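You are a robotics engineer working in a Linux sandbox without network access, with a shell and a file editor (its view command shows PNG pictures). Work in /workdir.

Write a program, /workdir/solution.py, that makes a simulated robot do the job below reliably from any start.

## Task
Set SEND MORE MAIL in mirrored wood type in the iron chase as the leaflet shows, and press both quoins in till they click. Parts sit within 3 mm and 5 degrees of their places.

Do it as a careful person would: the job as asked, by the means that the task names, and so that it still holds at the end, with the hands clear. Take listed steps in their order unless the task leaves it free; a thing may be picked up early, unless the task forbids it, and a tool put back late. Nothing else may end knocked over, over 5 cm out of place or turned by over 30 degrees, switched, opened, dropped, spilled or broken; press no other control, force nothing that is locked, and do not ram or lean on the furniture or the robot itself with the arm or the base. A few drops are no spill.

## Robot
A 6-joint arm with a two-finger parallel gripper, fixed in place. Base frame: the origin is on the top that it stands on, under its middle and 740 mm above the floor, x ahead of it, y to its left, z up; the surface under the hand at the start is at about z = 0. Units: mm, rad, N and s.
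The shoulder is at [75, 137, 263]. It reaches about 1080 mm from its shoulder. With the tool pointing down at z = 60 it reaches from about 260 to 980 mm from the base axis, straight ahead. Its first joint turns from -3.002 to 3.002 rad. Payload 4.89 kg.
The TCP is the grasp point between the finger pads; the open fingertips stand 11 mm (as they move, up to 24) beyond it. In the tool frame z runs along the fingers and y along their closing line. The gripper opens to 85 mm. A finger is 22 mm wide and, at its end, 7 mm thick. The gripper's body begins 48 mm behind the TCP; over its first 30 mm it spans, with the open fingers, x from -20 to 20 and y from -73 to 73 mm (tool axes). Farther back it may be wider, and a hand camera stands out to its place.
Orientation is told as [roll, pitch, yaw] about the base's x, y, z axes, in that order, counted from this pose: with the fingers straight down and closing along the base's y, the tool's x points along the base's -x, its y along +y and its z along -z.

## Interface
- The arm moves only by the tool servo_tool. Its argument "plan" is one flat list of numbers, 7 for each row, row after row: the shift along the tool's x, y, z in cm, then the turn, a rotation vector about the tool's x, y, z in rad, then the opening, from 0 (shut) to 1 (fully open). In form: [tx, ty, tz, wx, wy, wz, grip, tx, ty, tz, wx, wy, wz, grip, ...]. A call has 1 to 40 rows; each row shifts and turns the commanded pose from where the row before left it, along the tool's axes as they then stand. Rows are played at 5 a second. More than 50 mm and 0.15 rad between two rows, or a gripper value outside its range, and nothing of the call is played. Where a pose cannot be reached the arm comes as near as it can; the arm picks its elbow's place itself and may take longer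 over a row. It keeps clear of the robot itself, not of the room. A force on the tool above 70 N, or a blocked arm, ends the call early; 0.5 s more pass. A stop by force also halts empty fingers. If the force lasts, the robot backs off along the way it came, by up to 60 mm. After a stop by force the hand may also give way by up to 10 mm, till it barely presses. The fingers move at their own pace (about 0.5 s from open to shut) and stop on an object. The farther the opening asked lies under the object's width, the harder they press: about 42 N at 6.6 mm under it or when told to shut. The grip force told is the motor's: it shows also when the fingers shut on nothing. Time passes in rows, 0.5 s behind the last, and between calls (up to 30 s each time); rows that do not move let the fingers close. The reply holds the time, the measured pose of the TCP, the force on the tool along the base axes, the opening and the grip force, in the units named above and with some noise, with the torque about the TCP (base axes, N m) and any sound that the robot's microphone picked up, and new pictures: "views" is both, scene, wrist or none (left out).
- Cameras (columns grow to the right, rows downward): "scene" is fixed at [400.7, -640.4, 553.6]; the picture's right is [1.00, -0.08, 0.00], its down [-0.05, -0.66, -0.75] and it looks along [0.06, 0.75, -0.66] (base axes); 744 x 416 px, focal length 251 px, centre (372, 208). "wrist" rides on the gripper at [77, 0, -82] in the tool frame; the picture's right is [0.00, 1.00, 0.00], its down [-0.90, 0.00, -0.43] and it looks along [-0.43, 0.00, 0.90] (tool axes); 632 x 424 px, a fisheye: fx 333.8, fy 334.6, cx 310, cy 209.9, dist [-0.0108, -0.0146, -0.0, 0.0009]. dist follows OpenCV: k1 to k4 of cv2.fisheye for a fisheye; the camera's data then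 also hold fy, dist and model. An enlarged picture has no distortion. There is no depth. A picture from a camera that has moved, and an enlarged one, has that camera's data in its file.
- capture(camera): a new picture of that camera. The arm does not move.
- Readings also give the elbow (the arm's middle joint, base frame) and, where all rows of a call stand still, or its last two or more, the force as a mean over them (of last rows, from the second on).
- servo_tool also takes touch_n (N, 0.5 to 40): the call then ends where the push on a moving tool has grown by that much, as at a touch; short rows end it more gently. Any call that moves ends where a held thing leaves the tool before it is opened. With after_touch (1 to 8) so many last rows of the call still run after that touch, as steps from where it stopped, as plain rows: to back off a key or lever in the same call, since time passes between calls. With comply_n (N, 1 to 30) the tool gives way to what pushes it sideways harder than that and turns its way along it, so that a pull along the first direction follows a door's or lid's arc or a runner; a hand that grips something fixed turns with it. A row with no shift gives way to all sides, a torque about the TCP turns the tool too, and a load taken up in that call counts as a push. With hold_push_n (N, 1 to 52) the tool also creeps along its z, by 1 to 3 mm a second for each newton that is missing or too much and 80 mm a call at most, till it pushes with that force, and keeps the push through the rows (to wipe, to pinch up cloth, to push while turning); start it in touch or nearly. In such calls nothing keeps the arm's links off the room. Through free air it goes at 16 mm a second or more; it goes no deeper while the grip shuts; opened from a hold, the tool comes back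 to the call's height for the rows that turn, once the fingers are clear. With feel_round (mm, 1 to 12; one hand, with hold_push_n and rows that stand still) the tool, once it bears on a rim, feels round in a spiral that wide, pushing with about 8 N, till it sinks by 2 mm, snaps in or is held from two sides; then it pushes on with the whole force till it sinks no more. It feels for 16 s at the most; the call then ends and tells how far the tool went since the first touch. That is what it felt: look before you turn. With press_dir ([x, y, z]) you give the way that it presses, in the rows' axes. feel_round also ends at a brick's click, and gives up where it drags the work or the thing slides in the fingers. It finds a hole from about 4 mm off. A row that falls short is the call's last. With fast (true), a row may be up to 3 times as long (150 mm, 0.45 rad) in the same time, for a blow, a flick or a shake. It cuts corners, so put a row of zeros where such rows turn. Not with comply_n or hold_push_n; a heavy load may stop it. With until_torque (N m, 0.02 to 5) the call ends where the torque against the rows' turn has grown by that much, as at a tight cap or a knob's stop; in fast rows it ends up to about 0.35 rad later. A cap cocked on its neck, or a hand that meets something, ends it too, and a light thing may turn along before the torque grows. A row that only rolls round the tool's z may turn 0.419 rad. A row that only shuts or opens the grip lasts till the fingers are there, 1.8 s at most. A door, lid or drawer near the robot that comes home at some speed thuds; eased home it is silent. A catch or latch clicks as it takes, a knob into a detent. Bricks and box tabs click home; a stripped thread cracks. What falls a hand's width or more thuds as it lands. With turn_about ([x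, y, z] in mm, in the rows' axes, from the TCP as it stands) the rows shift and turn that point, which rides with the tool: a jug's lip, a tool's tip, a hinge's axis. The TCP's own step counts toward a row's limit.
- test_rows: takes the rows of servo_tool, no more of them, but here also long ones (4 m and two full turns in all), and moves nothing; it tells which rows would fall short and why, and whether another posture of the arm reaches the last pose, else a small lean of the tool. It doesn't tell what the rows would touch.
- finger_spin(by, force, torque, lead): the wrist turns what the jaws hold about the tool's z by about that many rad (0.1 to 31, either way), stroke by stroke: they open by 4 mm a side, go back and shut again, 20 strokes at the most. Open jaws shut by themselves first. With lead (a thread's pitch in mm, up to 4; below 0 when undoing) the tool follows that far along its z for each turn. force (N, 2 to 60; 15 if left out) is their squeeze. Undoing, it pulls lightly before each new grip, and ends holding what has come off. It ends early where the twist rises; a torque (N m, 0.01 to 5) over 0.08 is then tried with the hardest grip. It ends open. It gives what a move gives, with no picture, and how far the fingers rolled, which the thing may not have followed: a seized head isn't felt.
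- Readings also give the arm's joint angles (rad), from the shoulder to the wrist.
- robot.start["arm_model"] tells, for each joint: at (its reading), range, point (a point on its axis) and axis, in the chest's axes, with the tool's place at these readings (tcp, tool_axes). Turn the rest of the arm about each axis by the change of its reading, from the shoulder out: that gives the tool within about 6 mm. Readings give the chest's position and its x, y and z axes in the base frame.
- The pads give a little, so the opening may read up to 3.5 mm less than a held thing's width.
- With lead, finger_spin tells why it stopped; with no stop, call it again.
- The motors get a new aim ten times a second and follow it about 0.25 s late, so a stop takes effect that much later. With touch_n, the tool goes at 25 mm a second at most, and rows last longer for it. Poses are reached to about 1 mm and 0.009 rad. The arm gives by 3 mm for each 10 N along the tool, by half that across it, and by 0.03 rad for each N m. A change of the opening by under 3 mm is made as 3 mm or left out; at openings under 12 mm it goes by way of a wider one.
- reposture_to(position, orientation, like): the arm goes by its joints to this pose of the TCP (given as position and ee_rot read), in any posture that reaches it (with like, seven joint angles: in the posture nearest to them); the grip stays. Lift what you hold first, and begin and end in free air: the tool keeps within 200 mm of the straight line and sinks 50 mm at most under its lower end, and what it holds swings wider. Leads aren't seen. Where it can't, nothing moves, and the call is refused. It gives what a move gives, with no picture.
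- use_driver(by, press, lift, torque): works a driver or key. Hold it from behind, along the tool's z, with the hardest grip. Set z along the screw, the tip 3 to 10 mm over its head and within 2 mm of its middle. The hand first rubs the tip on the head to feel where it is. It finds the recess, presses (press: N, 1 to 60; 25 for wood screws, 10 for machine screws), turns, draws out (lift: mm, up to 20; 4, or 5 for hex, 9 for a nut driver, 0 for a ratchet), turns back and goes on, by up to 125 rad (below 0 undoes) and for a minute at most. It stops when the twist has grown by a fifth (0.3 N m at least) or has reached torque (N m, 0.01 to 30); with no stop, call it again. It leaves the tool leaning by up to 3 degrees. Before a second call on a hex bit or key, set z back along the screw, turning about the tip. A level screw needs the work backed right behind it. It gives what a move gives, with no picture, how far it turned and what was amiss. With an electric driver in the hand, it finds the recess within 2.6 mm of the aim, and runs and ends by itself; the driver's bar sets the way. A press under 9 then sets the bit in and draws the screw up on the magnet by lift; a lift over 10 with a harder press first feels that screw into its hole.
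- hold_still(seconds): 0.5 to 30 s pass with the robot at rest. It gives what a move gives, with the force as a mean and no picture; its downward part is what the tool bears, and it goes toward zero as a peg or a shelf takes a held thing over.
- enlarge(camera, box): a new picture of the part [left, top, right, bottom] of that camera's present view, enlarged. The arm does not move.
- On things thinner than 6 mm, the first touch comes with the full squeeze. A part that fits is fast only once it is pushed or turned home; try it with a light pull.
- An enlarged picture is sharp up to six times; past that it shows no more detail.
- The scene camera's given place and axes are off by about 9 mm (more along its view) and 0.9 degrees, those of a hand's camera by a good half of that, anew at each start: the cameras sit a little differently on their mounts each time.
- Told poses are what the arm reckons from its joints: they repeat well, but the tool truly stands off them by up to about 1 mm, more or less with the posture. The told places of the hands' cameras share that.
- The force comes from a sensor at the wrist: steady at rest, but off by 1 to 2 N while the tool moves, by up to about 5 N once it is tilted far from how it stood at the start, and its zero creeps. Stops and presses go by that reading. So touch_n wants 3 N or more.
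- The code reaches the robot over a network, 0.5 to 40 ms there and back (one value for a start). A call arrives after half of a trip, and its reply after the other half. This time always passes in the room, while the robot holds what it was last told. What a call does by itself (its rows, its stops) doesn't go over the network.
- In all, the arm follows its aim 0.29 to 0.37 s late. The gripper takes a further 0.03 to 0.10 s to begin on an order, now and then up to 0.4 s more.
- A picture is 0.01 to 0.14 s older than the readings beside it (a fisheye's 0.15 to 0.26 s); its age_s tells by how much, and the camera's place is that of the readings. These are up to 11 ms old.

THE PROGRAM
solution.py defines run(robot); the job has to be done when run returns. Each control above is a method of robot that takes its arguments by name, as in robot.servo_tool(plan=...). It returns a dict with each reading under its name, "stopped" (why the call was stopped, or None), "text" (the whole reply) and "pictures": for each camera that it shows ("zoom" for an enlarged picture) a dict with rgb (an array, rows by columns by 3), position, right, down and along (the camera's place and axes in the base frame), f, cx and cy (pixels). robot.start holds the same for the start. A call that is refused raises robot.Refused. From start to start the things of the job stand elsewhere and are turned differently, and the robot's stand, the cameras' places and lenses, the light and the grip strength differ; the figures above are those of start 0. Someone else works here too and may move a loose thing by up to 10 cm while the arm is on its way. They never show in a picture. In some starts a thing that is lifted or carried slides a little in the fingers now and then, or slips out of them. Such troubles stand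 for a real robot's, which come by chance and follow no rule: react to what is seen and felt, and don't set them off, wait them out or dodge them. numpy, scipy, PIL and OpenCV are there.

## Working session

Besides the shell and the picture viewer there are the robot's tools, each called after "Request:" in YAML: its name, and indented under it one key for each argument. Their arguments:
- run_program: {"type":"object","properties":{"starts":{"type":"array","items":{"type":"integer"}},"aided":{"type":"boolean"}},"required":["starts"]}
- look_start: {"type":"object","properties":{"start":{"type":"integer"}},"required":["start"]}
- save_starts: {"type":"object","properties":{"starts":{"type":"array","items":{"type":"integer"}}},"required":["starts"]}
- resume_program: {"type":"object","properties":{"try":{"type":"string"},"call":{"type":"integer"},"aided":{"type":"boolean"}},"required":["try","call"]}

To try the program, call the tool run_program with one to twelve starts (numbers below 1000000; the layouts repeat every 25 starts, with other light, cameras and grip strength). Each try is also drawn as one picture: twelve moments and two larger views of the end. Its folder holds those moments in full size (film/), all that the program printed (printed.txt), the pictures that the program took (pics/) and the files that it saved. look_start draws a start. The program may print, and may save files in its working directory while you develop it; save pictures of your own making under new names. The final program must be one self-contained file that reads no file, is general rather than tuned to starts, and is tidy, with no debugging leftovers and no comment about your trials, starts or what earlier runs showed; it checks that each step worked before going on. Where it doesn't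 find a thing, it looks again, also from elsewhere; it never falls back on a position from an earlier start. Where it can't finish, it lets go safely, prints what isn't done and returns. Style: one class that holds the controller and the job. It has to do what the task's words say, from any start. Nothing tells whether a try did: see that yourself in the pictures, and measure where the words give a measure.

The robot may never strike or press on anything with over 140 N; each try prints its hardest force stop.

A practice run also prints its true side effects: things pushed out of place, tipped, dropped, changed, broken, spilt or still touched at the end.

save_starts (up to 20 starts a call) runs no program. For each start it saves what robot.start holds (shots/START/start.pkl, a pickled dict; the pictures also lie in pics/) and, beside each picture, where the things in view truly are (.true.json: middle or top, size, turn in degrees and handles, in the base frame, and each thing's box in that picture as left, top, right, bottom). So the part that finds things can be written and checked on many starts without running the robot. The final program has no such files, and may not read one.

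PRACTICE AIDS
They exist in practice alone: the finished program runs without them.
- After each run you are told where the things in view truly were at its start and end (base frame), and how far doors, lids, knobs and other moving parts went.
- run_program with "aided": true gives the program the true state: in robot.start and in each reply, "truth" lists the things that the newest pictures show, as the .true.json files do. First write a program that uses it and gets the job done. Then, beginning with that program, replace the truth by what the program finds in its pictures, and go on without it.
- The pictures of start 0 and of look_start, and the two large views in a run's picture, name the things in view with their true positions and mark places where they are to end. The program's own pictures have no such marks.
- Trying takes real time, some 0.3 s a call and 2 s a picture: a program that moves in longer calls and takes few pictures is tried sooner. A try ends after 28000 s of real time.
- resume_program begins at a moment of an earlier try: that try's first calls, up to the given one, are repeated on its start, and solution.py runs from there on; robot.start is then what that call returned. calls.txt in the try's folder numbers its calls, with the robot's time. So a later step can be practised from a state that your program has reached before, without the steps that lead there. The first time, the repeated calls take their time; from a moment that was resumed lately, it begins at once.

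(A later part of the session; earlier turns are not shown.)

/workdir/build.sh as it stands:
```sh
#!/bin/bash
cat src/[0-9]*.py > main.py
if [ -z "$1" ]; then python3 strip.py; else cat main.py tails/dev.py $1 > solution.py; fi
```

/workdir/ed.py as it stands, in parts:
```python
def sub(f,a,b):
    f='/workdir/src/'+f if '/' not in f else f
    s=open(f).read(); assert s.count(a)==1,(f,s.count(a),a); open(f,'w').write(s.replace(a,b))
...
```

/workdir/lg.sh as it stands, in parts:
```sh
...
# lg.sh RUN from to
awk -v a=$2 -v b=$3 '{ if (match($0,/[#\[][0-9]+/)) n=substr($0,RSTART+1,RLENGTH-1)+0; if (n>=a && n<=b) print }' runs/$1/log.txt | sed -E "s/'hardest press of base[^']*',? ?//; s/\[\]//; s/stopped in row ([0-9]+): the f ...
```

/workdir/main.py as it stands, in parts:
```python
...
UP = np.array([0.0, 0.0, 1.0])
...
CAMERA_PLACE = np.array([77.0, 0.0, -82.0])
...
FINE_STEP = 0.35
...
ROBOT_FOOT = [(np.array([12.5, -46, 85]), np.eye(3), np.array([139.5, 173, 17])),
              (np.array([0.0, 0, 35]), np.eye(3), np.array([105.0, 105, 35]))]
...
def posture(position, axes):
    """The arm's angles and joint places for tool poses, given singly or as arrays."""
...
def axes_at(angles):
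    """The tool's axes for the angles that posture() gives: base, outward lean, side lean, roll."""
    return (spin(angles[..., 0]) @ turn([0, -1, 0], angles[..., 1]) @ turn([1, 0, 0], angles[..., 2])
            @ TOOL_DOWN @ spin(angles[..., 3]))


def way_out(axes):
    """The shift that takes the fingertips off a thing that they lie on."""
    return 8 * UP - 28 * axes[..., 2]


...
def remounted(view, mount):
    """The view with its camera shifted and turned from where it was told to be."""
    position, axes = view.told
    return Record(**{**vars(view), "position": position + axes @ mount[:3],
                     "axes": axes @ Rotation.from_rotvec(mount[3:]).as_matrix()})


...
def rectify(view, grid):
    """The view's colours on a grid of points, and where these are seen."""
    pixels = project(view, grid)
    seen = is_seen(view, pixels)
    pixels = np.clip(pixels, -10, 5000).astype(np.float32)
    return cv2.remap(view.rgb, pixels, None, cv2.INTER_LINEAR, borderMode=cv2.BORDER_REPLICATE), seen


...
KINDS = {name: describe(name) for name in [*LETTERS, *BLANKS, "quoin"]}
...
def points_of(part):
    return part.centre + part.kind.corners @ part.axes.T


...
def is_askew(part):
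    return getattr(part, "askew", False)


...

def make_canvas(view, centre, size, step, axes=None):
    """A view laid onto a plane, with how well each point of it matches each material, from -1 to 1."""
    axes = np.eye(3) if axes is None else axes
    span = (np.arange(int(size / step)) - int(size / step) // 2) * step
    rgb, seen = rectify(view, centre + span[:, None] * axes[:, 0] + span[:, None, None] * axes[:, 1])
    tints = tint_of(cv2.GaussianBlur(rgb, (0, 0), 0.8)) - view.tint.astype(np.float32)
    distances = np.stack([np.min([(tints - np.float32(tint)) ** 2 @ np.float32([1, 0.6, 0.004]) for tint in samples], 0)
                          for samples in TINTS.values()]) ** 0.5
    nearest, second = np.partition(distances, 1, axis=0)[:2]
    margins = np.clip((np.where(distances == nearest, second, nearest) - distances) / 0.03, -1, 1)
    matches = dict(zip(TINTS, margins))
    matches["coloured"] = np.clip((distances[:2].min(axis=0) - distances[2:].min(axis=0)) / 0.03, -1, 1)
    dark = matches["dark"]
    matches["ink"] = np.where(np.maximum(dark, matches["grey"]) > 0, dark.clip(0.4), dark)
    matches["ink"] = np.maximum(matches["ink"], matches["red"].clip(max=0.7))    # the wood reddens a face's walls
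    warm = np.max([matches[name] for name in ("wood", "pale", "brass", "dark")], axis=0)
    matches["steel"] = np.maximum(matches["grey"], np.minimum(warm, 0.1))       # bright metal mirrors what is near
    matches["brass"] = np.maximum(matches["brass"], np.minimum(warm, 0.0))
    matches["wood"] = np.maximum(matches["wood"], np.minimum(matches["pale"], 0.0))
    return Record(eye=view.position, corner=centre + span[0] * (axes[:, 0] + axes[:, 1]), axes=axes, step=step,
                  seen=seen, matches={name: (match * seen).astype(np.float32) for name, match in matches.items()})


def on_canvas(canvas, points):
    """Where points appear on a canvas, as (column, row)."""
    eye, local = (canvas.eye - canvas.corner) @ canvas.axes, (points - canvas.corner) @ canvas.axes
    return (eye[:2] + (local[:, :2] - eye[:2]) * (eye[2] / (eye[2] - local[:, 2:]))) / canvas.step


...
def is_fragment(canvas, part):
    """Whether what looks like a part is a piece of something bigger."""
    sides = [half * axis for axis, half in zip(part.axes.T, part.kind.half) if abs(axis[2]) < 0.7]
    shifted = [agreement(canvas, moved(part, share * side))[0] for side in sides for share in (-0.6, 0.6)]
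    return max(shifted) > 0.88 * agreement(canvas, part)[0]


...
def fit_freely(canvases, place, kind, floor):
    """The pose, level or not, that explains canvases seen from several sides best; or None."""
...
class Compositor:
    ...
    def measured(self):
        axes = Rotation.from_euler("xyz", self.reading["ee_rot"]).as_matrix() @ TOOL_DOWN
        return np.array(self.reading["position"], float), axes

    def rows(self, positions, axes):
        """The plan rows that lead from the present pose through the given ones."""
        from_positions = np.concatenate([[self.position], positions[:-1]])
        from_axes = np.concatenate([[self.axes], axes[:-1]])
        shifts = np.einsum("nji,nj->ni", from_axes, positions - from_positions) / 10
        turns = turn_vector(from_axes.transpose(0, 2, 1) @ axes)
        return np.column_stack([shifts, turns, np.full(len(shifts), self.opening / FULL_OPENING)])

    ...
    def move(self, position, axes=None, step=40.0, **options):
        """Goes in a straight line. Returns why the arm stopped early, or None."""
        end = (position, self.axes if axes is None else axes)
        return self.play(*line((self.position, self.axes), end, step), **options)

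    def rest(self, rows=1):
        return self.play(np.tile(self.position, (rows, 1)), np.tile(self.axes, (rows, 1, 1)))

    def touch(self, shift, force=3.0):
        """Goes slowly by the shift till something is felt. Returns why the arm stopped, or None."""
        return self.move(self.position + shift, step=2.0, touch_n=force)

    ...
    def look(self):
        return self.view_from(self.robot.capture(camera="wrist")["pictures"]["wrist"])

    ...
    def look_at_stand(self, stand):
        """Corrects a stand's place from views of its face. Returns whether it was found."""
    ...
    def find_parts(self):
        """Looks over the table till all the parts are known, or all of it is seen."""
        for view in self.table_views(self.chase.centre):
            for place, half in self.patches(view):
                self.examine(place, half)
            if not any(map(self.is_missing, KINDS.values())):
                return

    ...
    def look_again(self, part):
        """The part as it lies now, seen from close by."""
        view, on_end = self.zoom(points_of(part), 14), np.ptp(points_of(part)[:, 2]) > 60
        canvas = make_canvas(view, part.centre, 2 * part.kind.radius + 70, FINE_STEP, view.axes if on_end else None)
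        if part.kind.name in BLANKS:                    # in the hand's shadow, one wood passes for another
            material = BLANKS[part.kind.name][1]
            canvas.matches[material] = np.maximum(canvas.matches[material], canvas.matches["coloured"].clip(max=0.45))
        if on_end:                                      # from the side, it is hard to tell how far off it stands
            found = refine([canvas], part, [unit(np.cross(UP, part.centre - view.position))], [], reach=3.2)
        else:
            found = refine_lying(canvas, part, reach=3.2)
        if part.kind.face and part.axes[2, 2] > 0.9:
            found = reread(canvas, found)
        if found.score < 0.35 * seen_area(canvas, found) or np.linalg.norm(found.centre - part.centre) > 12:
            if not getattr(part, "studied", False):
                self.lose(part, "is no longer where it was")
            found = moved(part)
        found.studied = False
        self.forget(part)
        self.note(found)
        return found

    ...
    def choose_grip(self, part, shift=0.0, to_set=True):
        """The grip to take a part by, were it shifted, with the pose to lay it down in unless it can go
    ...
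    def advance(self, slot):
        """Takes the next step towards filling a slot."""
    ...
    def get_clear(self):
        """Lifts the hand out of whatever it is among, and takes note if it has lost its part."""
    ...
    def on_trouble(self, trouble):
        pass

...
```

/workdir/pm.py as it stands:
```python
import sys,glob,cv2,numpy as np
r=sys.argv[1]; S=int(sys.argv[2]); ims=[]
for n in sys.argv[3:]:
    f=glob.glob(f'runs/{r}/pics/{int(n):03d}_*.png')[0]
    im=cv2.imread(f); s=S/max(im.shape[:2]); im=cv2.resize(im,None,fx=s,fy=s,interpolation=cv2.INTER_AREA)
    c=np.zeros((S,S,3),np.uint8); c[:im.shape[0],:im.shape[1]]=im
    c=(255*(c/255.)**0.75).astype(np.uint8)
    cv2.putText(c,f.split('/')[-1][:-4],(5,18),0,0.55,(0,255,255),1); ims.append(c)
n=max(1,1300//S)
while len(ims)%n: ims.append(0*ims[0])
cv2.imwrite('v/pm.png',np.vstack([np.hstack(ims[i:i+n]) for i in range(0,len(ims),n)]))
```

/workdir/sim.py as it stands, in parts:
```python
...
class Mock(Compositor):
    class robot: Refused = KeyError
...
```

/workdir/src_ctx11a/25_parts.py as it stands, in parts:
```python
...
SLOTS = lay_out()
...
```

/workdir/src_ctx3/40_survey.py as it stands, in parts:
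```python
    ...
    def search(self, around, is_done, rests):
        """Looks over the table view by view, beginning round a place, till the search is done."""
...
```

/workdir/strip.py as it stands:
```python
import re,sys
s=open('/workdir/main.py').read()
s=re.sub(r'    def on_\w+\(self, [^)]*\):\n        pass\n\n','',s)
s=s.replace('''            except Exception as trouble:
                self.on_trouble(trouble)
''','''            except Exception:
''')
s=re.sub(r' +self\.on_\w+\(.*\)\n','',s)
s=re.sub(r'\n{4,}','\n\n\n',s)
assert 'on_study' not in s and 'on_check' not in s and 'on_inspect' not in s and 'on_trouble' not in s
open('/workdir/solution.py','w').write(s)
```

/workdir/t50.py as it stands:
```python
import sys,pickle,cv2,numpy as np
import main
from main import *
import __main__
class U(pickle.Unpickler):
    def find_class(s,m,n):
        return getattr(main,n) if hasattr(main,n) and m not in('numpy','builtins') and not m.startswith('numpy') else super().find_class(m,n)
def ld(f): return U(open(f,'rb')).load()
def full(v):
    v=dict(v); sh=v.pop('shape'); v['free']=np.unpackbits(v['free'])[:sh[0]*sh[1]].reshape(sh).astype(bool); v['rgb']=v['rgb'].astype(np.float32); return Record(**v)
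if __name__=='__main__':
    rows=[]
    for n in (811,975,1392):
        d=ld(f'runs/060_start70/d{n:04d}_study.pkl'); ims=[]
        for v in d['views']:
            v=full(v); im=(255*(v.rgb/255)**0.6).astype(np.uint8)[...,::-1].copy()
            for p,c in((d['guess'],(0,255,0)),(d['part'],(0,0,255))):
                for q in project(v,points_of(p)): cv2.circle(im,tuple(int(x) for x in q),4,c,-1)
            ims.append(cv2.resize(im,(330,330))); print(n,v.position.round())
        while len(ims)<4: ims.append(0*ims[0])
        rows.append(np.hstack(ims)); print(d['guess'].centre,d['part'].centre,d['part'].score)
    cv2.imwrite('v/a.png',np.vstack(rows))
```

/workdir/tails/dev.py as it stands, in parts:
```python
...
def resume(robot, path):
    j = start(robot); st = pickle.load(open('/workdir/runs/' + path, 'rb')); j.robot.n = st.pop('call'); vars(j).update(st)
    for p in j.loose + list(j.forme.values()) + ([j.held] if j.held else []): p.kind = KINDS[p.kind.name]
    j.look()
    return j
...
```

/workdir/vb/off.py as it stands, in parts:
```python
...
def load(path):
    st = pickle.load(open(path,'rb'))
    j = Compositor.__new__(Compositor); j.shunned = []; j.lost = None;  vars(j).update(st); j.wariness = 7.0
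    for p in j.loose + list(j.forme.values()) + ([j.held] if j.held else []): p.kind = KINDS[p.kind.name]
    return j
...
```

```bash
cd /workdir && cat src/20_vision_math.py | sed -n 1,75p; grep -n "DRAG" runs/060_start108/log.txt | cut -c1-150; n=$(grep "DRAG" runs/060_start108/log.txt | tail -1 | sed -E 's/^\[([0-9]+)\].*/\1/'); ./lg.sh 060_start108 $((n-2)) $((n+12)) 180
```

```text
def project(view, points):
    """Pixel indices (column, row) of points in a view."""
    local = (points - view.position) @ view.axes
    x, y, z = local[..., 0], local[..., 1], local[..., 2]
    if view.dist is None:
        scale = 1 / np.maximum(z, 1e-3)
    else:
        radius = np.maximum(np.hypot(x, y), 1e-9)
        angle = np.arctan2(radius, z)
        scale = angle * np.polyval(np.r_[view.dist[::-1], 1], angle ** 2) / radius
    return np.stack([view.fx * x * scale + view.cx - 0.5, view.fy * y * scale + view.cy - 0.5], axis=-1)


def remounted(view, mount):
    """The view with its camera shifted and turned from where it was told to be."""
    position, axes = view.told
    return Record(**{**vars(view), "position": position + axes @ mount[:3],
                     "axes": axes @ Rotation.from_rotvec(mount[3:]).as_matrix()})


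def clear_of_hand(view, position, axes, opening):
    """The pixels of a hand camera's view that show the room."""
    free = np.ones(view.rgb.shape[:2], np.uint8)
    if view.dist is not None:
        free = cv2.circle(0 * free, (int(view.cx), int(view.cy)), 335, 1, -1)
    ring = np.stack([np.cos(np.arange(12) * PI / 6), np.sin(np.arange(12) * PI / 6)], axis=-1)
    for *place, radius in np.concatenate(hand_balls(opening)):
        if place[0] < 40 and place[2] > -60:
            centre = position + axes @ place
            across = np.linalg.svd((centre - view.position)[None])[2][1:]
            outline = project(view, centre + 1.1 * radius * ring @ across)
            cv2.fillConvexPoly(free, np.clip(outline, -5000, 5000).astype(np.int32), 0)
    return free > 0


def sample(image, pixels):
    """Image values at pixel positions, linearly interpolated."""
    where = [pixels[..., 1], pixels[..., 0]]
    if image.ndim == 2:
        return map_coordinates(image, where, order=1, mode="nearest")
    return np.stack([map_coordinates(image[..., k], where, order=1, mode="nearest")
                     for k in range(image.shape[2])], axis=-1)


def is_seen(view, pixels):
    """Whether pixels lie in the picture and clear of the hand."""
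    rows, columns = view.free.shape
    u, v = np.rint(pixels[..., 0]), np.rint(pixels[..., 1])
    inside = (u >= 1) & (u < columns - 1) & (v >= 1) & (v < rows - 1)
    return inside & view.free[np.clip(v, 0, rows - 1).astype(int), np.clip(u, 0, columns - 1).astype(int)]


def level_grid(centre, yaw, size, step):
    """Points of a level rectangle; columns run along its x axis, rows along its y axis."""
    x, y = np.meshgrid(*[(np.arange(n) - (n - 1) / 2) * step for n in np.rint(np.array(size) / step).astype(int)])
    return np.asarray(centre, float) + x[..., None] * heading(yaw) + y[..., None] * heading(yaw + PI / 2)


def rectify(view, grid):
    """The view's colours on a grid of points, and where these are seen."""
    pixels = project(view, grid)
    seen = is_seen(view, pixels)
    pixels = np.clip(pixels, -10, 5000).astype(np.float32)
    return cv2.remap(view.rgb, pixels, None, cv2.INTER_LINEAR, borderMode=cv2.BORDER_REPLICATE), seen


def log_grey(rgb):
    return np.log(rgb.mean(axis=-1) + 8).astype(np.float32)


def chase_candidates(view, centre, size, step, yaws):
    """Places where a view shows a dark frame of the chase's size: (score, centre, yaw), best first."""
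    found = []
    middle = (INNER + OUTER) / 2
    for yaw in yaws:
247:[201] DRAG [-33.   68.6  53.4] [ 3.5 -0.   0. ] [-19.6   0.    0.  -64.7]
464:[376] DRAG [-35.1  18.3  53.4] [ 3.5 -0.   0. ] [-21.9   0.    0.   23.1]
701:[564] DRAG [-45.1 -27.2  46.4] [ 2.6 -0.   0. ] [-24.4   0.    0.   20.6]
717:[577] DRAG [-47.8 -30.3  47.1] [ 3.5 -0.   0. ] [-24.6 -14.3  -0.2 110.3]
788:[623] DRAG [ 272.6 -243.8   39.4] [  0. 160.   0.] [-11.2  28.6   0.   90. ]
 #621 capture
 #622 t1072 rows7 [93.8 448.2 537.8] F [-0.3, -3.0, 0.1] op 44.9 0.1 
 #623 capture
[623] STAND False [121.6 554. 0. ] -> [121.6 554. 0. ] 179.6 room 93.0
[623] grip side strip at [276.5 -249.7 8. ] up [0. 0. 1.] yaw 133.3 q 0.80 None 0.4s
[623] DRAG [272.6 -243.8 39.4] [0. 160. 0.] [-11.2 28.6 0. 90. ]
 #624 t1103 rows31 [261.4 -235.1 74.5] F [-0.8, -3.2, 2.3] op 0.0 32.1 
 #625 t1105 rows7 T [273.3 -244.2 47. ] F [-1.6, -3.3, 2.6] op 0.0 32.0 
 #626 t1107 rows6 T [272.4 -244.5 38.7] F [-1.0, -2.9, 3.3] op 0.0 31.9 ['STOP6
 #627 t1108 rows1 [272.4 -244.5 38.7] F [-1.0, -2.8, 4.7] op 0.0 32.8 
 #628 t1116 rows40 T [272.8 -86. 38.8] F [0.1, -4.4, 4.8] op 0.0 32.4 
 #629 t1117 rows2 [263. -69.5 83.1] F [-0.9, -3.0, 1.7] op 0.0 32.1 
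[629] note side strip at [276.8 -91.9 8. ] up [0. 0. 1.] yaw 133.3 q 0.80
 #630 enlarge
[630] note side strip at [274.9 -90.3 8. ] up [0. 0. 1.] yaw 141.5 q 0.53
[630] grip side strip at [274.9 -90.3 8. ] up [0. 0. 1.] yaw 141.5 q 0.53 (array([-7.2, 0. , 0. , 76.3]), 0.0, np.float64(31.0), None) 0.0s
 #631 t1120 rows11 [257.3 -111.2 89.5] F [0.3, -2.4, 1.0] op 30.8 0.1 
 #632 enlarge
[632] note side strip at [274.5 -90.1 8. ] up [0. 0. 1.] yaw 141.5 q 0.97
 #633 t1121 rows1 [257.7 -111.5 62.4] F [0.4, -2.2, 0.8] op 30.8 0.1 
 #634 t1123 rows6 T [257.7 -111.5 35.4] F [0.6, -2.2, 1.3] op 30.8 0.0 
 #635 t1124 rows1 [257.7 -111.5 35.4] F [0.6, -2.0, 1.4] op 17.2 32.4 
```

```bash
cd /workdir && cat > t51.py <<'E'
from t50 import *
import json
def view(run,n):
    import glob
    f=glob.glob(f'runs/{run}/pics/{n:03d}_*.json')[0]; j=json.load(open(f)); rgb=cv2.imread(f[:-5]+'.png')[...,::-1].astype(np.float32)
    ax=Rotation.from_matrix(np.array([j['right'],j['down'],j['along']]).T).as_matrix()
    v=Record(rgb=rgb,told=(np.array(j['position']),ax),fx=j['f'],fy=j.get('fy',j['f']),cx=j['cx'],cy=j['cy'],dist=j.get('dist'),free=np.ones(rgb.shape[:2],bool))
    return remounted(v,np.zeros(6))
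if __name__=='__main__':
    ims=[]
    for n in (650,653,681,684,717,720,748,752,778,781,808,811,840,843,872,876,904,906):
        v=view('059_start108',n); span=np.arange(-220,220,2.0)
        pts=np.array([1000,-60,12])+span[:,None]*np.array([1,0,0])+span[:,None,None]*np.array([0,-1,0])
        rgb,seen=rectify(v,pts); im=(rgb*seen[...,None]).astype(np.uint8)[...,::-1].copy()
        cv2.putText(im,str(n),(3,14),0,0.5,(0,255,255),1); cv2.drawMarker(im,(140,111),(255,0,0),0,8)
        c=v.position+v.axes[:,2]*(12-v.position[2])/v.axes[2,2] if hasattr(v,'axes') else None
        ims.append(im)
    cv2.imwrite('v/a.png',np.vstack([np.hstack(ims[i:i+6]) for i in range(0,18,6)]))
E
python t51.py
```

```text
(no output)
```

View /workdir/v/a.png

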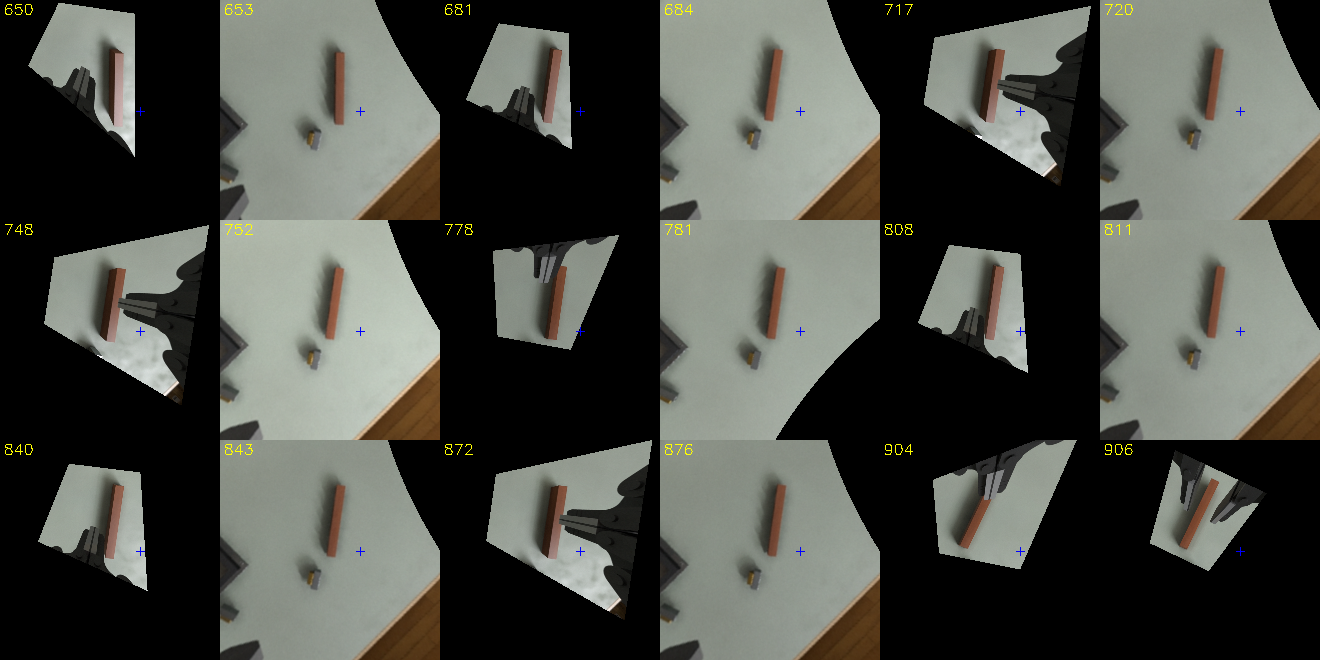

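```bash
cd /workdir && for r in "586 596" "617 626" "652 661" "683 692" "712 721" "741 750" "772 781" "804 814" "834 844"; do set -- $r; sed -n "$1,$2p" runs/059_start108/calls.txt | awk '{ if (NR>1) printf "%s:%.1f%s ", $1,$2-p,($4=="servo_tool"?"":substr($4,1,1)); p=$2} END{print ""}'; done; python - <<'E'
import json,glob,numpy as np
import sys; sys.path.insert(0,'.')
from main import *
for n in (650,681,717,748,778,808,840,872,904):
    j=json.load(open(glob.glob(f'runs/059_start108/pics/{n:03d}_*.json')[0])); print(n,j['position'],j['along'])
E
grep -n "^HOVER\|^LIFT\|^FINGERTIP\|^PAD_HALF\|^TIP_CL\|^FINGER " solution.py; sed -n '/^def hand_balls/,/^def arm_balls/p' solution.py; sed -n '/    def work/,$p' solution.py; grep -h "DRAG" runs/0[45]*/log.txt | wc -l
```

```text
587:32.9 588:2.0 589:1.8 590:0.9 591:8.6 592:0.8 593:1.1 594:0.0e 595:1.5 596:4.6 
618:14.0 619:1.8 620:1.9 621:0.8 622:4.3 623:1.0 624:0.0e 625:1.4 626:4.3 
653:13.8 654:1.8 655:1.8 656:0.8 657:2.9 658:1.0 659:0.0e 660:1.5 661:6.8 
684:14.3 685:1.9 686:1.8 687:0.8 688:2.7 689:1.0 690:0.0e 691:1.4 692:6.9 
713:17.2 714:1.9 715:1.9 716:0.8 717:2.9 718:1.0 719:0.0e 720:1.4 721:4.5 
742:17.4 743:1.8 744:1.9 745:0.8 746:2.7 747:1.0 748:0.0e 749:1.5 750:4.2 
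773:12.2 774:1.8 775:1.9 776:0.8 777:2.7 778:1.0 779:0.0e 780:1.4 781:4.5 
805:15.5 806:1.9 807:1.6 808:0.9 809:2.6 810:1.0 811:0.1e 812:1.3 813:1.3 814:6.9 
835:17.7 836:0.8 837:1.9 838:1.7 839:0.9 840:2.6 841:1.0 842:0.1e 843:3.0 844:0.1e 
650 [899.2, 140.0, 154.9] [0.3419, -0.5079, -0.7906]
681 [932.5, 92.1, 166.0] [0.1507, -0.4578, -0.8761]
717 [867.7, 21.9, 149.7] [0.6346, -0.1024, -0.766]
748 [868.0, 23.6, 149.6] [0.6372, -0.0979, -0.7645]
778 [924.4, -61.4, 167.4] [0.291, 0.391, -0.8733]
808 [949.4, 91.3, 167.2] [0.1578, -0.46, -0.8737]
840 [949.3, 92.8, 167.7] [0.1605, -0.455, -0.8759]
872 [871.1, 28.6, 149.9] [0.6357, -0.0888, -0.7668]
904 [898.2, -52.0, 155.8] [0.4921, 0.3629, -0.7914]
22:PAD_HALF_WIDTH, FINGERTIP, FINGER = 11.0, 6.5, 11.7     # a finger is thicker above its tip
23:TIP_CLEARANCE, HOVER, LIFT = 1.8, 55.0, 36.0
def hand_balls(opening):
    """Balls (x, y, z, radius) in the tool frame that cover the fingers, and the rest of the hand."""
    tip, gap = tip_reach(opening), opening / 2
    fingers, body = [], [(0, 0, -60, 30), (0, 0, -95, 42), (-25, 0, -95, 30), (83, 0, -93, 24), (55, 0, -100, 18)]
    for side in (-1, 1):
        fingers += [(x, side * (gap + 3.3), tip - 3.3, 3.6) for x in (-8.2, -4, 0, 4, 8.2)]
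        fingers += [(x, side * (gap + 6.5), tip - back, 7) for x in (-4.5, 4.5) for back in (12, 20, 30)]
        body += [(0, side * (gap + 16), tip - 48, 14), (0, side * (gap / 2 + 35), -52, 20),
                 (0, side * (gap / 2 + 30), -72, 22)]
    return np.array(fingers, float), np.array(body, float)


def arm_balls(position, axes):
    def work(self):
        """Does the job, or as much of it as it can."""
        job = self.get_bearings, self.calibrate, self.make_room, self.find_parts, self.compose, self.confirm_forme
        for steps in (job, [self.let_go], [self.put_stands_back], [self.withdraw]):
            try:
                for step in steps:
                    self.persist(step)
            except Exception as trouble:
                print(f"Not done: {trouble}.")
        unset = [slot.kind.name for slot in SLOTS if slot.number not in self.forme]
        if unset or len(self.locked) < 2:
            print(f"Not set: {', '.join(unset) or 'nothing'}. Quoins pressed home: {len(self.locked)} of 2.")
        else:
            print("The forme is set, and both quoins have clicked home.")


def run(robot):
    Compositor(robot).work()
295
```

```bash
cd /workdir && cat > t52.py <<'E'
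import glob,re,numpy as np
from main import *
for log in sorted(glob.glob('runs/0[456]*/log.txt')):
    L=open(log).read().split('\n')
    for i,l in enumerate(L):
        m=re.match(r'\[(\d+)\] DRAG \[(.*?)\] \[(.*?)\] \[(.*?)\]',l)
        if not m: continue
        p,s,a=[np.array(x.split(),float) for x in m.groups()[1:]]
        if (abs(p[:2])<110).all(): continue
        name=re.search(r'grip (.*?) at',' '.join(L[i-3:i])); F=[];Z=[];res='?';notes=[];stop=[]
        for k in L[i+1:i+16]:
            q=re.match(r'\s+#\d+ t\d+ rows(\d+) (T?) *\[(.*?)\] F \[(.*?)\]',k)
            if q: F.append(float(q[4].split(',')[2])); Z.append(float(q[3].split()[2])); stop.append('stopped' in k)
            n=re.search(r'note .*? at \[(.*?)\].* q (\S+)',k)
            if n: notes.append((np.array(n[1].split(),float),n[2]))
            if 'TROUBLE' in k: res='LOST' if 'no longer' in k else k.split('TROUBLE')[1][-18:]; break
            if len(notes)==2: res=f'ok {np.linalg.norm(notes[0][0]-notes[1][0]):.0f} q{notes[1][1]}'; break
        ax=axes_at(np.radians(a))
        print(log[5:-8].replace('_start','/'),m[1],name and name[1][:6],f'{np.linalg.norm(s):.0f}','up',ax[2].round(1),'dF',(np.array(F[-3:-1])-F[-5]).round(1) if len(F)>=5 else '', 'z',np.round(np.array(Z[-4:-1])-p[2],1),'S'*stop[-2] if len(stop)>1 else '',res)
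E
python t52.py | sed 's/  */ /g; s/\[ /[/g' | tail -90
```

```text
040/0 328 reglet 12 up [0. 0.6 -0.8] dF [2.2 3.2] z [-0.1 -0.3 -0.4] ok 2 q0.95
040/1 344 reglet 70 up [-0. 0.5 -0.9] dF [2.7 -0.1] z [0.1 0.1 0.1] LOST
040/1 653 quoin 70 up [-0. -0.6 -0.8] dF [2.5 2.1] z [-0.2 -0.2 0. ] ok 2 q0.90
040/11 149 D 70 up [0.2 -0.6 -0.8] dF [2. 2.9] z [-0.1 -0.2 -0.7] ok 2 q0.78
040/4 227 D 22 up [0.2 -0.2 -1. ] dF [2.4 3.1] z [0.3 0. 0.1] ok 3 q0.62
041/27 474 reglet 12 up [0. 0. -1.] dF [2.2 2.6] z [0.8 0.7 0.7] be looked at anew
041/27 896 side s 40 up [0.3 0.5 -0.8] dF [2.6 2.7] z [0.6 0.5 0.2] ok 2 q0.58
041/36 199 D 70 up [0.2 -0.6 -0.8] dF [2.5 3.7] z [0.3 0.1 -0.4] ok 2 q0.83
042/36 173 D 70 up [0.2 -0.6 -0.8] dF [1.8 3.7] z [0.3 0.2 -0.2] ok 2 q0.81
043/25 364 reglet 12 up [-0. 0.6 -0.8] dF [1.9 2.1] z [-0.3 -0.3 -0.5] ok 0 q0.90
043/26 341 reglet 70 up [-0. 0.5 -0.9] dF [3.2 0.2] z [0.1 0.1 -0.1] LOST
043/26 637 quoin 70 up [-0. -0.6 -0.8] dF [3.3 3. ] z [-0.1 -0.1 -0.4] ok 1 q0.91
043/29 181 D 22 up [0.2 -0.2 -1. ] dF [2.2 2.2] z [0.1 -0.1 0. ] ok 3 q0.68
043/31 828 quoin 70 up [-0. 0.5 -0.9] dF [1.1 3.2] z [-0.1 -0.1 -0.2] ok 3 q0.87
044/25 332 reglet 12 up [-0. 0.6 -0.8] dF [3.1 3.2] z [-0.4 -0.5 -0.5] ok 1 q0.87
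044/27 611 side s 40 up [0.3 0.5 -0.8] dF [2.8 3.3] z [0.1 0.1 0.3] ok 2 q0.58
045/25 349 reglet 12 up [-0. 0.6 -0.8] dF [2. 2.8] z [-0.2 -0.3 -0.2] ok 1 q0.88
045/27 595 side s 22 up [0. 0.4 -0.9] dF [2.9 2.8] z [0. 0. 0.] ok 2 q0.76
046/56 699 quoin 70 up [-0. 0.5 -0.9] dF [1.8 2.7] z [-0.3 -0.3 -0.4] ok 2 q0.87
046/58 601 side s 160 up [-0.5 0. -0.9] dF [-0.2 0.2] z [8.8 8.2 6.5] LOST
046/58 628 side s 160 up [-0. -0.6 -0.8] dF [3. -0.6] z [-0.4 -0.4 -0.2] LOST
046/58 657 None 22 up [0.2 -0.2 -1. ] dF [2.1 -0.5] z [0.2 0.1 -0.9] LOST
046/58 685 side s 22 up [0.2 -0.2 -1. ] dF [1.5 -0.9] z [-0.1 -0.1 -1.5] LOST
046/58 712 side s 22 up [0.2 -0.2 -1. ] dF [2.2 0.5] z [0.1 0.1 -1.5] LOST
046/58 742 side s 12 up [-0. 0.2 -1. ] dF [2.7 2.5] z [-0.3 -0.3 -0.2] ok 1 q0.66
046/58 749 None 12 up [0. 0. -1.] dF [1.6 2.2] z [-0.2 -0.3 -0.4] ok 0 q0.66
051/50 332 reglet 12 up [-0. 0.6 -0.8] dF [1.9 2.7] z [-0.2 -0.3 -0.3] ok 2 q0.93
051/51 337 reglet 70 up [-0. 0.5 -0.9] dF [2.5 -0.6] z [0.1 0.1 0.2] LOST
051/51 604 quoin 70 up [-0. -0.6 -0.8] dF [2.4 2.3] z [-0.3 -0.3 -0.6] ok 2 q0.89
051/52 509 side s 22 up [0.3 0.5 -0.8] dF [3. 3.4] z [0.2 0.2 0.2] ok 2 q0.59
051/54 163 D 22 up [0. -0.2 -1. ] dF [2.2 2.2] z [0. -0.2 -0.4] S ok 0 q0.85
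051/54 170 D 22 up [0. -0.2 -1. ] dF [2.4 2.8] z [0. -0.2 -0.3] ok 0 q0.85
051/61 166 D 70 up [0.2 -0.6 -0.8] dF [2.6 3.4] z [0.2 -0.3 -0.8] ok 3 q0.76
057/20 626 quoin 22 up [0. 0.7 -0.7] dF [3.3 5. ] z [-0.2 -0.3 -0.3] ok 0 q0.87
057/45 614 quoin 12 up [-0. -0.8 -0.6] dF [4.7 -0.7] z [0. 0. -0.1] S ok 1 q0.44
060/108 623 side s 160 up [-0. 0.5 -0.9] dF [2.1 2.2] z [-0.7 -0.7 -0.6] ok 2 q0.53
060/70 767 quoin 12 up [0. -0.8 -0.6] dF [5.2 1.2] z [-0.1 -0.2 -0.1] S ok 1 q0.43
060/70 774 quoin 12 up [-0.3 -0.5 -0.8] dF [4.5 -0.3] z [0.1 0.1 -1. ] LOST
```

```bash
cd /workdir && cat ed.py && python - <<'E'
from ed import *
sub('src/25_parts.py','''def make_canvas(view, centre, size, step, axes=None):''','''def behind_foot(eye, points):
    """Whether the robot's foot hides points from an eye."""
    hidden, rays = np.zeros(points.shape[:-1], bool), (points - eye + 1e-6).astype(np.float32)
    for centre, _, half in ROBOT_FOOT:
        first, second = (np.float32(centre + sign * (half + 2) - eye) / rays for sign in (1, -1))
        hidden |= np.minimum(first, second).max(axis=-1).clip(0) < np.maximum(first, second).min(axis=-1).clip(max=1)
    return hidden


def make_canvas(view, centre, size, step, axes=None):''')
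sub('src/25_parts.py','''    rgb, seen = rectify(view, centre + span[:, None] * axes[:, 0] + span[:, None, None] * axes[:, 1])
''','''    points = centre + span[:, None] * axes[:, 0] + span[:, None, None] * axes[:, 1]
    rgb, seen = rectify(view, points)
    seen &= ~behind_foot(view.position, points)
''')
E
cat src/[0-9]*.py > main.py; cat > t53.py <<'E'
from t50 import *
import time,glob
rows=[]
for f in [f'runs/060_start70/d{n:04d}_study.pkl' for n in (811,975,1152,1392)]:
    d=ld(f); g=d['guess']; place=np.r_[g.centre[:2],d['table']+14]; kind=KINDS[g.kind.name]
    vs=[full(v) for v in d['views']]
    t=time.time(); cs=[make_canvas(v,place,2*kind.radius+90,FINE_STEP) for v in vs]; t=time.time()-t
    p=fit_freely(cs,place,kind,d['table'])
    print(f[-16:],p.centre.round(1),p.axes[2].round(2),round(p.quality,2),is_askew(p),[is_fragment(c,p) for c in cs],round(t,2))
    ims=[]
    for v,c in zip(vs,cs):
        span=(np.arange(len(c.seen)))*c.step; pts=c.corner+span[:,None]*np.array([1,0,0])+span[:,None,None]*np.array([0,1,0])
        rgb,_=rectify(v,pts); im=(255*(rgb/255)**0.6).astype(np.uint8)[...,::-1].copy(); im[...,2][~c.seen]=200
        for q in on_canvas(c,points_of(p)): cv2.circle(im,tuple(int(x) for x in q),2,(0,255,0),-1)
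        ims.append(cv2.resize(im,(300,300)))
    while len(ims)<4: ims.append(0*ims[0])
    rows.append(np.hstack(ims))
cv2.imwrite('v/a.png',np.vstack(rows[:3]))
E
python t53.py; python pm.py 060_start70 430 $(ls runs/060_start70/pics | grep png | awk -F_ '$1+0>1165 && $1+0<1215 && /wrist/ {print $1}' | head -3)
```

```text
def sub(f,a,b):
    f='/workdir/src/'+f if '/' not in f else f
    s=open(f).read(); assert s.count(a)==1,(f,s.count(a),a); open(f,'w').write(s.replace(a,b))
def between(f,a,b,new):
    f='/workdir/src/'+f if '/' not in f else f
    s=open(f).read(); i=s.index(a); k=s.index(b,i) if b else len(s); open(f,'w').write(s[:i]+new+s[k:])
/d0811_study.pkl [ 168.8 -154.9    9. ] [-0.  1.  0.] 0.71 False [False, False, False, False] 0.28
/d0975_study.pkl [ 168.8 -154.8    9. ] [-0.  1. -0.] 0.73 False [False, False, False, False] 0.27
/d1152_study.pkl [ 168.9 -154.8    9. ] [0. 1. 0.] 0.69 False [False, False, False, False] 0.26
/d1392_study.pkl [ 168.7 -154.8    9. ] [0. 1. 0.] 0.7 False [False, False, False, False] 0.34
```

View /workdir/v/a.png

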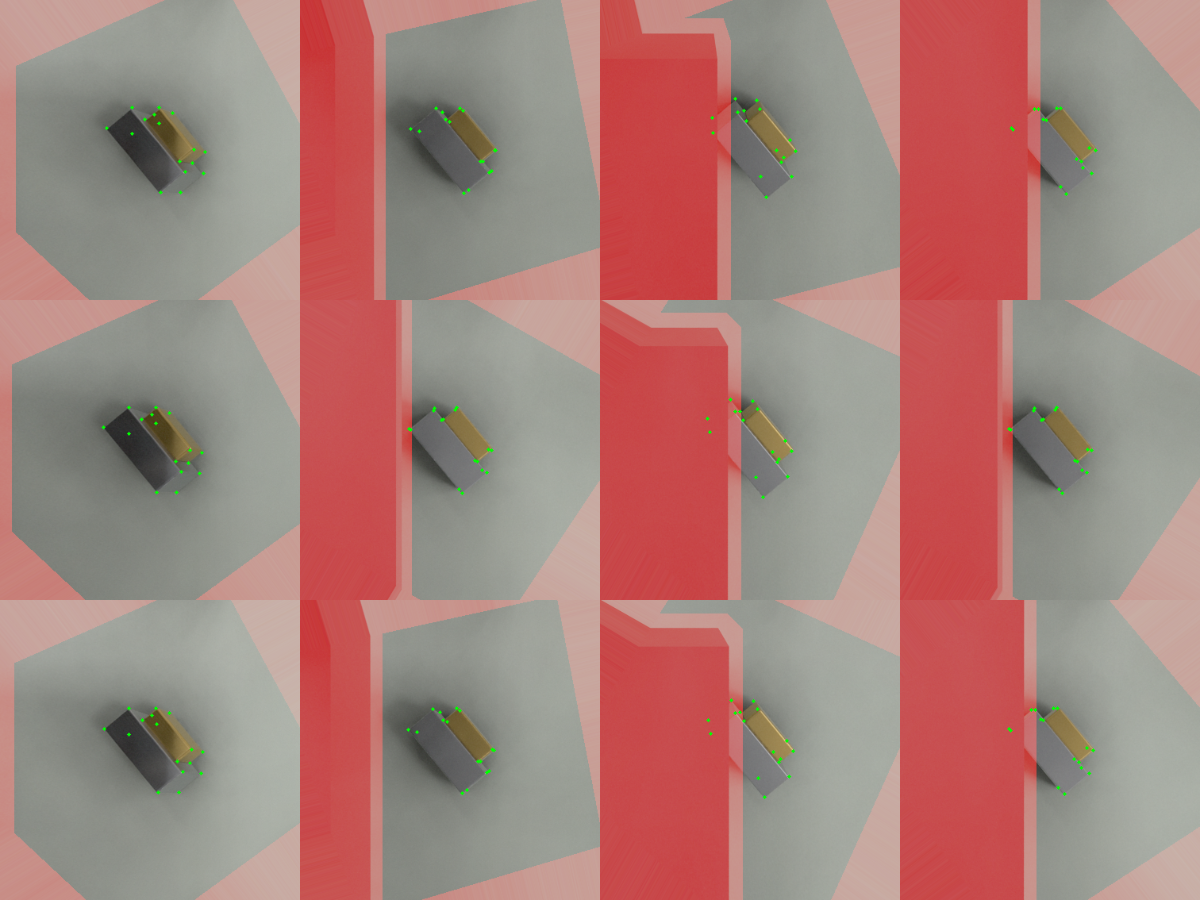

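```bash
cd /workdir && python - <<'E'
from ed import *
sub('src/25_parts.py','sign * (half + 2) - eye','sign * (half + 1) - eye')
E
cat > tails/r108.py <<'E'

def run(robot):
    j = resume(robot, '060_start108/state_s15.pkl')
    later = pickle.load(open('/workdir/runs/060_start108/state_s16.pkl', 'rb'))
    j.stands, j.shunned = later['stands'], later['shunned']
    j.robot.cap = j.robot.n + 260
    try:
        j.look_at_stand(j.stands[0])
        j.loose = []
        j.find_parts()
        slot = SLOTS[15]
        j.searches = 2
        for _ in range(9):
            part = [p for p in j.loose if p.kind is slot.kind]
            if part and j.choose_grip(part[-1]) is not None:
                print('grippable'); break
            try: j.advance(slot)
            except RuntimeError as e: j.on_trouble(e); j.get_clear()
    except Abort as e: print('ABORT', e)
E
./build.sh tails/r108.py
```

```text
(no output)
```

Request:
resume_program:
  try: "059_start108"
  call: 682
  aided: true

```text
start 108: the program crashed; ended at 1197 s after 2 calls; force stops 0; side effects: paints leaflet was pushed out of place; picture: runs/061_start108/film.png
truly, at the start (base frame, mm): side furniture strip middle [1061.0, -62.0, 8.0], turned -2.0 degrees; letter s block middle [414.0, -406.0, 12.0], turned 158.0 degrees; letter e block middle [487.0, -462.0, 12.0], turned 112.0 degrees; letter n block middle [523.0, -147.0, 12.0], turned 65.0 degrees; letter d block middle [294.0, -190.0, 12.0], turned 8.0 degrees; thin reglet strip middle [976.0, 78.0, 4.0], turned 167.0 degrees; letter m block middle [575.0, -218.0, 12.0], turned 9.0 degrees; letter o block middle [660.0, -257.0, 12.0], turned -141.0 degrees; letter r block middle [531.0, -346.0, 12.0],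 turned 151.0 degrees; letter e block middle [900.0, -199.0, 12.0], turned 156.0 degrees; thin reglet strip middle [895.0, -3.0, 4.0], turned 49.0 degrees; letter m block middle [782.0, -423.0, 12.0], turned 1.0 degrees; letter a block middle [780.0, -291.0, 12.0], turned -142.0 degrees; letter i block middle [594.0, -388.0, 12.0], turned -96.0 degrees; letter l block middle [445.0, -326.0, 12.0], turned 59.0 degrees; blank spacer middle [772.0, 211.0, 8.0], turned 77.0 degrees
truly, at the end (base frame, mm): side furniture strip middle [1006.0, -8.0, 8.0], turned -8.0 degrees; letter s block middle [678.0, 4.0, 18.0], turned 45.0 degrees; letter e block middle [660.0, -14.0, 18.0], turned 45.0 degrees; letter n block middle [640.0, -34.0, 18.0], turned 45.0 degrees; letter d block middle [618.0, -56.0, 18.0], turned 45.0 degrees; thin reglet strip middle [665.0, -45.0, 14.0], turned -135.0 degrees; letter m block middle [747.0, -71.0, 18.0], turned 45.0 degrees; letter o block middle [688.0, -57.0, 18.0], turned -135.0 degrees; letter r block middle [669.0, -76.0, 18.0], turned 45.0 degrees; letter e block middle [651.0, -94.0, 18.0], turned 45.0 degrees; thin reglet strip middle [701.0, -81.0, 14.0], turned 45.0 degrees; letter m block middle [711.0, -34.0, 18.0], turned 45.0 degrees; letter a block middle [724.0, -93.0, 18.0], turned 45.0 degrees; letter i block middle [709.0, -109.0, 18.0], turned -135.0 degrees; letter l block middle [697.0, -121.0, 18.0], turned 45.0 degrees; blank spacer middle [683.0, -133.0, 14.0], turned 45.0 degrees
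Traceback (most recent call last):
  File "solution.py", line 2234, in run
    j.look_at_stand(j.stands[0])
    ~~~~~~~~~~~~~~~^^^^^^^^^^^^^
  File "solution.py", line 2215, in _las
    c = st.centre; r = Compositor.look_at_stand(s, st); s.say('STAND', r, s.local(c), '->', s.local(st.centre), np.degrees(yaw_of(s.chase.axes.T @ st.axes)).round(1), 'room', s.shoulder_room(st).round()); return r
                       ~~~~~~~~~~~~~~~~~~~~~~~~^^^^^^^
  File "solution.py", line 1107, in look_at_stand
    if self.travel_to_any(choices):
       ~~~~~~~~~~~~~~~~~~^^^^^^^^^
  File "solution.py", line 985, in travel_to_any
    raise RuntimeError("the arm was stopped on its way: " + stopped)
RuntimeError: the arm was stopped on its way: a link of the arm has no room
```

```bash
cd /workdir && cp final_v2.py solution.py; r=$(ls runs | tail -1); echo $r; grep -A9 "DRAG" runs/$r/log.txt | sed -E "s/'hardest press of base[^']*',? ?//; s/\[\]//; s/stopped in row ([0-9]+): the force on the tool changed.*/STOP\1/" | sed 's/  */ /g; s/\[ /[/g' | cut -c1-170 | head -70; grep "STUDY\|grip " runs/$r/log.txt | sed 's/  */ /g' | cut -c1-260
```

```text
061_start108
```

```bash
cd /workdir && cat > tails/r108.py <<'E'

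def run(robot):
    j = resume(robot, '060_start108/state_s15.pkl')
    axes = j.axes.copy(); start = j.position - way_out(axes)
    end = np.array([867.7, 21.9, 149.7]) - axes @ CAMERA_PLACE - 1.4 * way_out(axes)
    shift = (end - start) * [1, 1, 0]
    print('start', start, 'shift', shift, 'up', axes[2], 'angles', np.degrees(posture(start, axes).angles))
    def strip():
        j.look(); t = [t for t in j.robot.truth if 'side' in t['name']]
        return t and (t[0]['centre'], t[0]['yaw'], t[0]['tilt'])
    def show(tag): print('  ', tag, np.array(j.reading['position']) - start, j.reading['ft_force'], j.reading['torque'], (j.reading['stopped'] or '')[:30])
    j.opening = 0.0
    first = strip(); print(first)
    for deeper in (1, 2.2, 3.5):
        j.move(start + way_out(axes), axes); j.rest(3); show('free')
        j.move(start + 7 * UP, step=5.0, touch_n=3.0) or j.touch(-12 * UP); show('touch')
        j.move(j.position - deeper * UP); j.rest(2); show('press')
        for k in range(4):
            j.move(j.position + shift / 8, step=4.0, touch_n=10.0); show('drag')
        j.move(j.position + 1.4 * way_out(axes))
        now = strip(); print(deeper, now)
        start = start + (np.array(now[0]) - first[0]) * [1, 1, 0]; first = now
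E
./build.sh tails/r108.py
```

```text
(no output)
```

Request:
resume_program:
  try: "059_start108"
  call: 684
  aided: true

```text
start 108: the program ran to its end; ended at 1277 s after 39 calls; force stops 0; side effects: paints leaflet was pushed out of place; picture: runs/062_start108/film.png
truly, at the start (base frame, mm): side furniture strip middle [1061.0, -62.0, 8.0], turned -2.0 degrees; letter s block middle [414.0, -406.0, 12.0], turned 158.0 degrees; letter e block middle [487.0, -462.0, 12.0], turned 112.0 degrees; letter n block middle [523.0, -147.0, 12.0], turned 65.0 degrees; letter d block middle [294.0, -190.0, 12.0], turned 8.0 degrees; thin reglet strip middle [976.0, 78.0, 4.0], turned 167.0 degrees; letter m block middle [575.0, -218.0, 12.0], turned 9.0 degrees; letter o block middle [660.0, -257.0, 12.0], turned -141.0 degrees; letter r block middle [531.0, -346.0, 12.0], turned 151.0 degrees; letter e block middle [900.0, -199.0, 12.0], turned 156.0 degrees; thin reglet strip middle [895.0, -3.0, 4.0], turned 49.0 degrees; letter m block middle [782.0, -423.0, 12.0], turned 1.0 degrees; letter a block middle [780.0, -291.0, 12.0], turned -142.0 degrees; letter i block middle [594.0, -388.0, 12.0], turned -96.0 degrees; letter l block middle [445.0, -326.0, 12.0], turned 59.0 degrees; blank spacer middle [772.0, 211.0, 8.0], turned 77.0 degrees
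truly, at the end (base frame, mm): side furniture strip middle [1006.0, -8.0, 8.0], turned -8.0 degrees; letter s block middle [678.0, 4.0, 18.0], turned 45.0 degrees; letter e block middle [660.0, -14.0, 18.0], turned 45.0 degrees; letter n block middle [640.0, -34.0, 18.0], turned 45.0 degrees; letter d block middle [618.0, -56.0, 18.0], turned 45.0 degrees; thin reglet strip middle [665.0, -45.0, 14.0], turned -135.0 degrees; letter m block middle [747.0, -71.0, 18.0], turned 45.0 degrees; letter o block middle [688.0, -57.0, 18.0], turned -135.0 degrees; letter r block middle [669.0, -76.0, 18.0], turned 45.0 degrees; letter e block middle [651.0, -94.0, 18.0], turned 45.0 degrees; thin reglet strip middle [701.0, -81.0, 14.0], turned 45.0 degrees; letter m block middle [711.0, -34.0, 18.0], turned 45.0 degrees; letter a block middle [724.0, -93.0, 18.0], turned 45.0 degrees; letter i block middle [709.0, -109.0, 18.0], turned -135.0 degrees; letter l block middle [697.0, -121.0, 18.0], turned 45.0 degrees; blank spacer middle [683.0, -133.0, 14.0], turned 45.0 degrees
start [ 668.3 -132.3  155.5] shift [170.9 126.3  -0. ] up [ 0.3 -0.1 -1. ] angles [-31.4  -3.6  16.8  90.7]
([1006.0, -8.0, 8.0], -8.0, 0)
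   free [334.  124.8 -79.2] [-0.6, -2.9, 1.9] [0.4, -0.02, 0.11] 
   touch [-0.9  2.  -3.5] [-0.7, -2.6, 1.9] [0.34, -0.03, 0.09] 
   press [-0.9  2.  -4.6] [0.1, -2.7, 2.1] [0.37, 0.09, 0.08] 
   drag [20.6 17.9 -5.1] [-0.2, -2.8, 1.9] [0.37, 0.04, 0.09] 
   drag [42.1 33.8 -5.4] [-0.5, -3.0, 2.1] [0.39, 0.0, 0.1] 
   drag [63.7 49.8 -6.1] [-0.4, -3.0, 1.3] [0.4, -0.02, 0.1] 
   drag [85.1 65.6 -6. ] [-0.5, -2.8, 1.9] [0.38, 0.0, 0.09] 
1 ([1006.0, -8.0, 8.0], -8.0, 0)
   free [-3.1 -6.9 34.8] [0.2, -4.4, 1.1] [0.55, 0.04, 0.05] 
   touch [-0.2 -0.1 -4.2] [0.1, -4.1, 1.4] [0.48, 0.02, 0.06] 
   press [-0.3 -0.3 -7.1] [0.0, -4.1, 1.3] [0.5, 0.02, 0.04] 
   drag [20.9 15.7 -7.2] [-0.1, -4.0, 1.4] [0.45, 0.0, 0.04] 
   drag [42.2 31.3 -7.1] [-0.1, -4.6, 1.1] [0.55, 0.0, 0.05] 
   drag [63.5 46.9 -6.5] [-0.2, -4.5, 1.4] [0.54, -0.01, 0.05] 
   drag [84.9 62.5 -7. ] [-0.5, -4.2, 1.1] [0.51, -0.07, 0.04] 
2.2 ([1006.0, -8.0, 8.0], -8.0, 0)
   free [-2.7 -7.5 35.4] [0.2, -4.2, 1.4] [0.52, 0.05, 0.05] 
   touch [-0.3 -0.1 -5.5] [-0.3, -3.8, 1.5] [0.45, -0.02, 0.03] 
   press [-0.5  0.  -8.5] [-0.3, -4.2, 1.6] [0.49, -0.01, 0.03] 
   drag [20.9 15.9 -8.7] [0.2, -3.9, 1.0] [0.46, 0.04, 0.05] 
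   drag [42.3 31.2 -8.4] [-0.2, -4.1, 1.1] [0.49, -0.02, 0.05] 
   drag [63.9 46.8 -8.6] [-0.7, -4.2, 1.9] [0.45, -0.08, 0.0] 
   drag [84.8 62.6 -8.5] [0.3, -4.0, 1.4] [0.46, 0.06, 0.05] 
3.5 ([1006.0, -8.0, 8.0], -8.0, 0)
```

```bash
cd /workdir && cp final_v2.py solution.py
```

```text
(no output)
```

```bash
cd /workdir && python - <<'E'
from ed import *
sub('tails/dev.py',"    j.look()\n    return j","    j.position, j.axes = j.measured()\n    j.look()\n    return j")
E
./build.sh tails/r108.py
```

```text
(no output)
```

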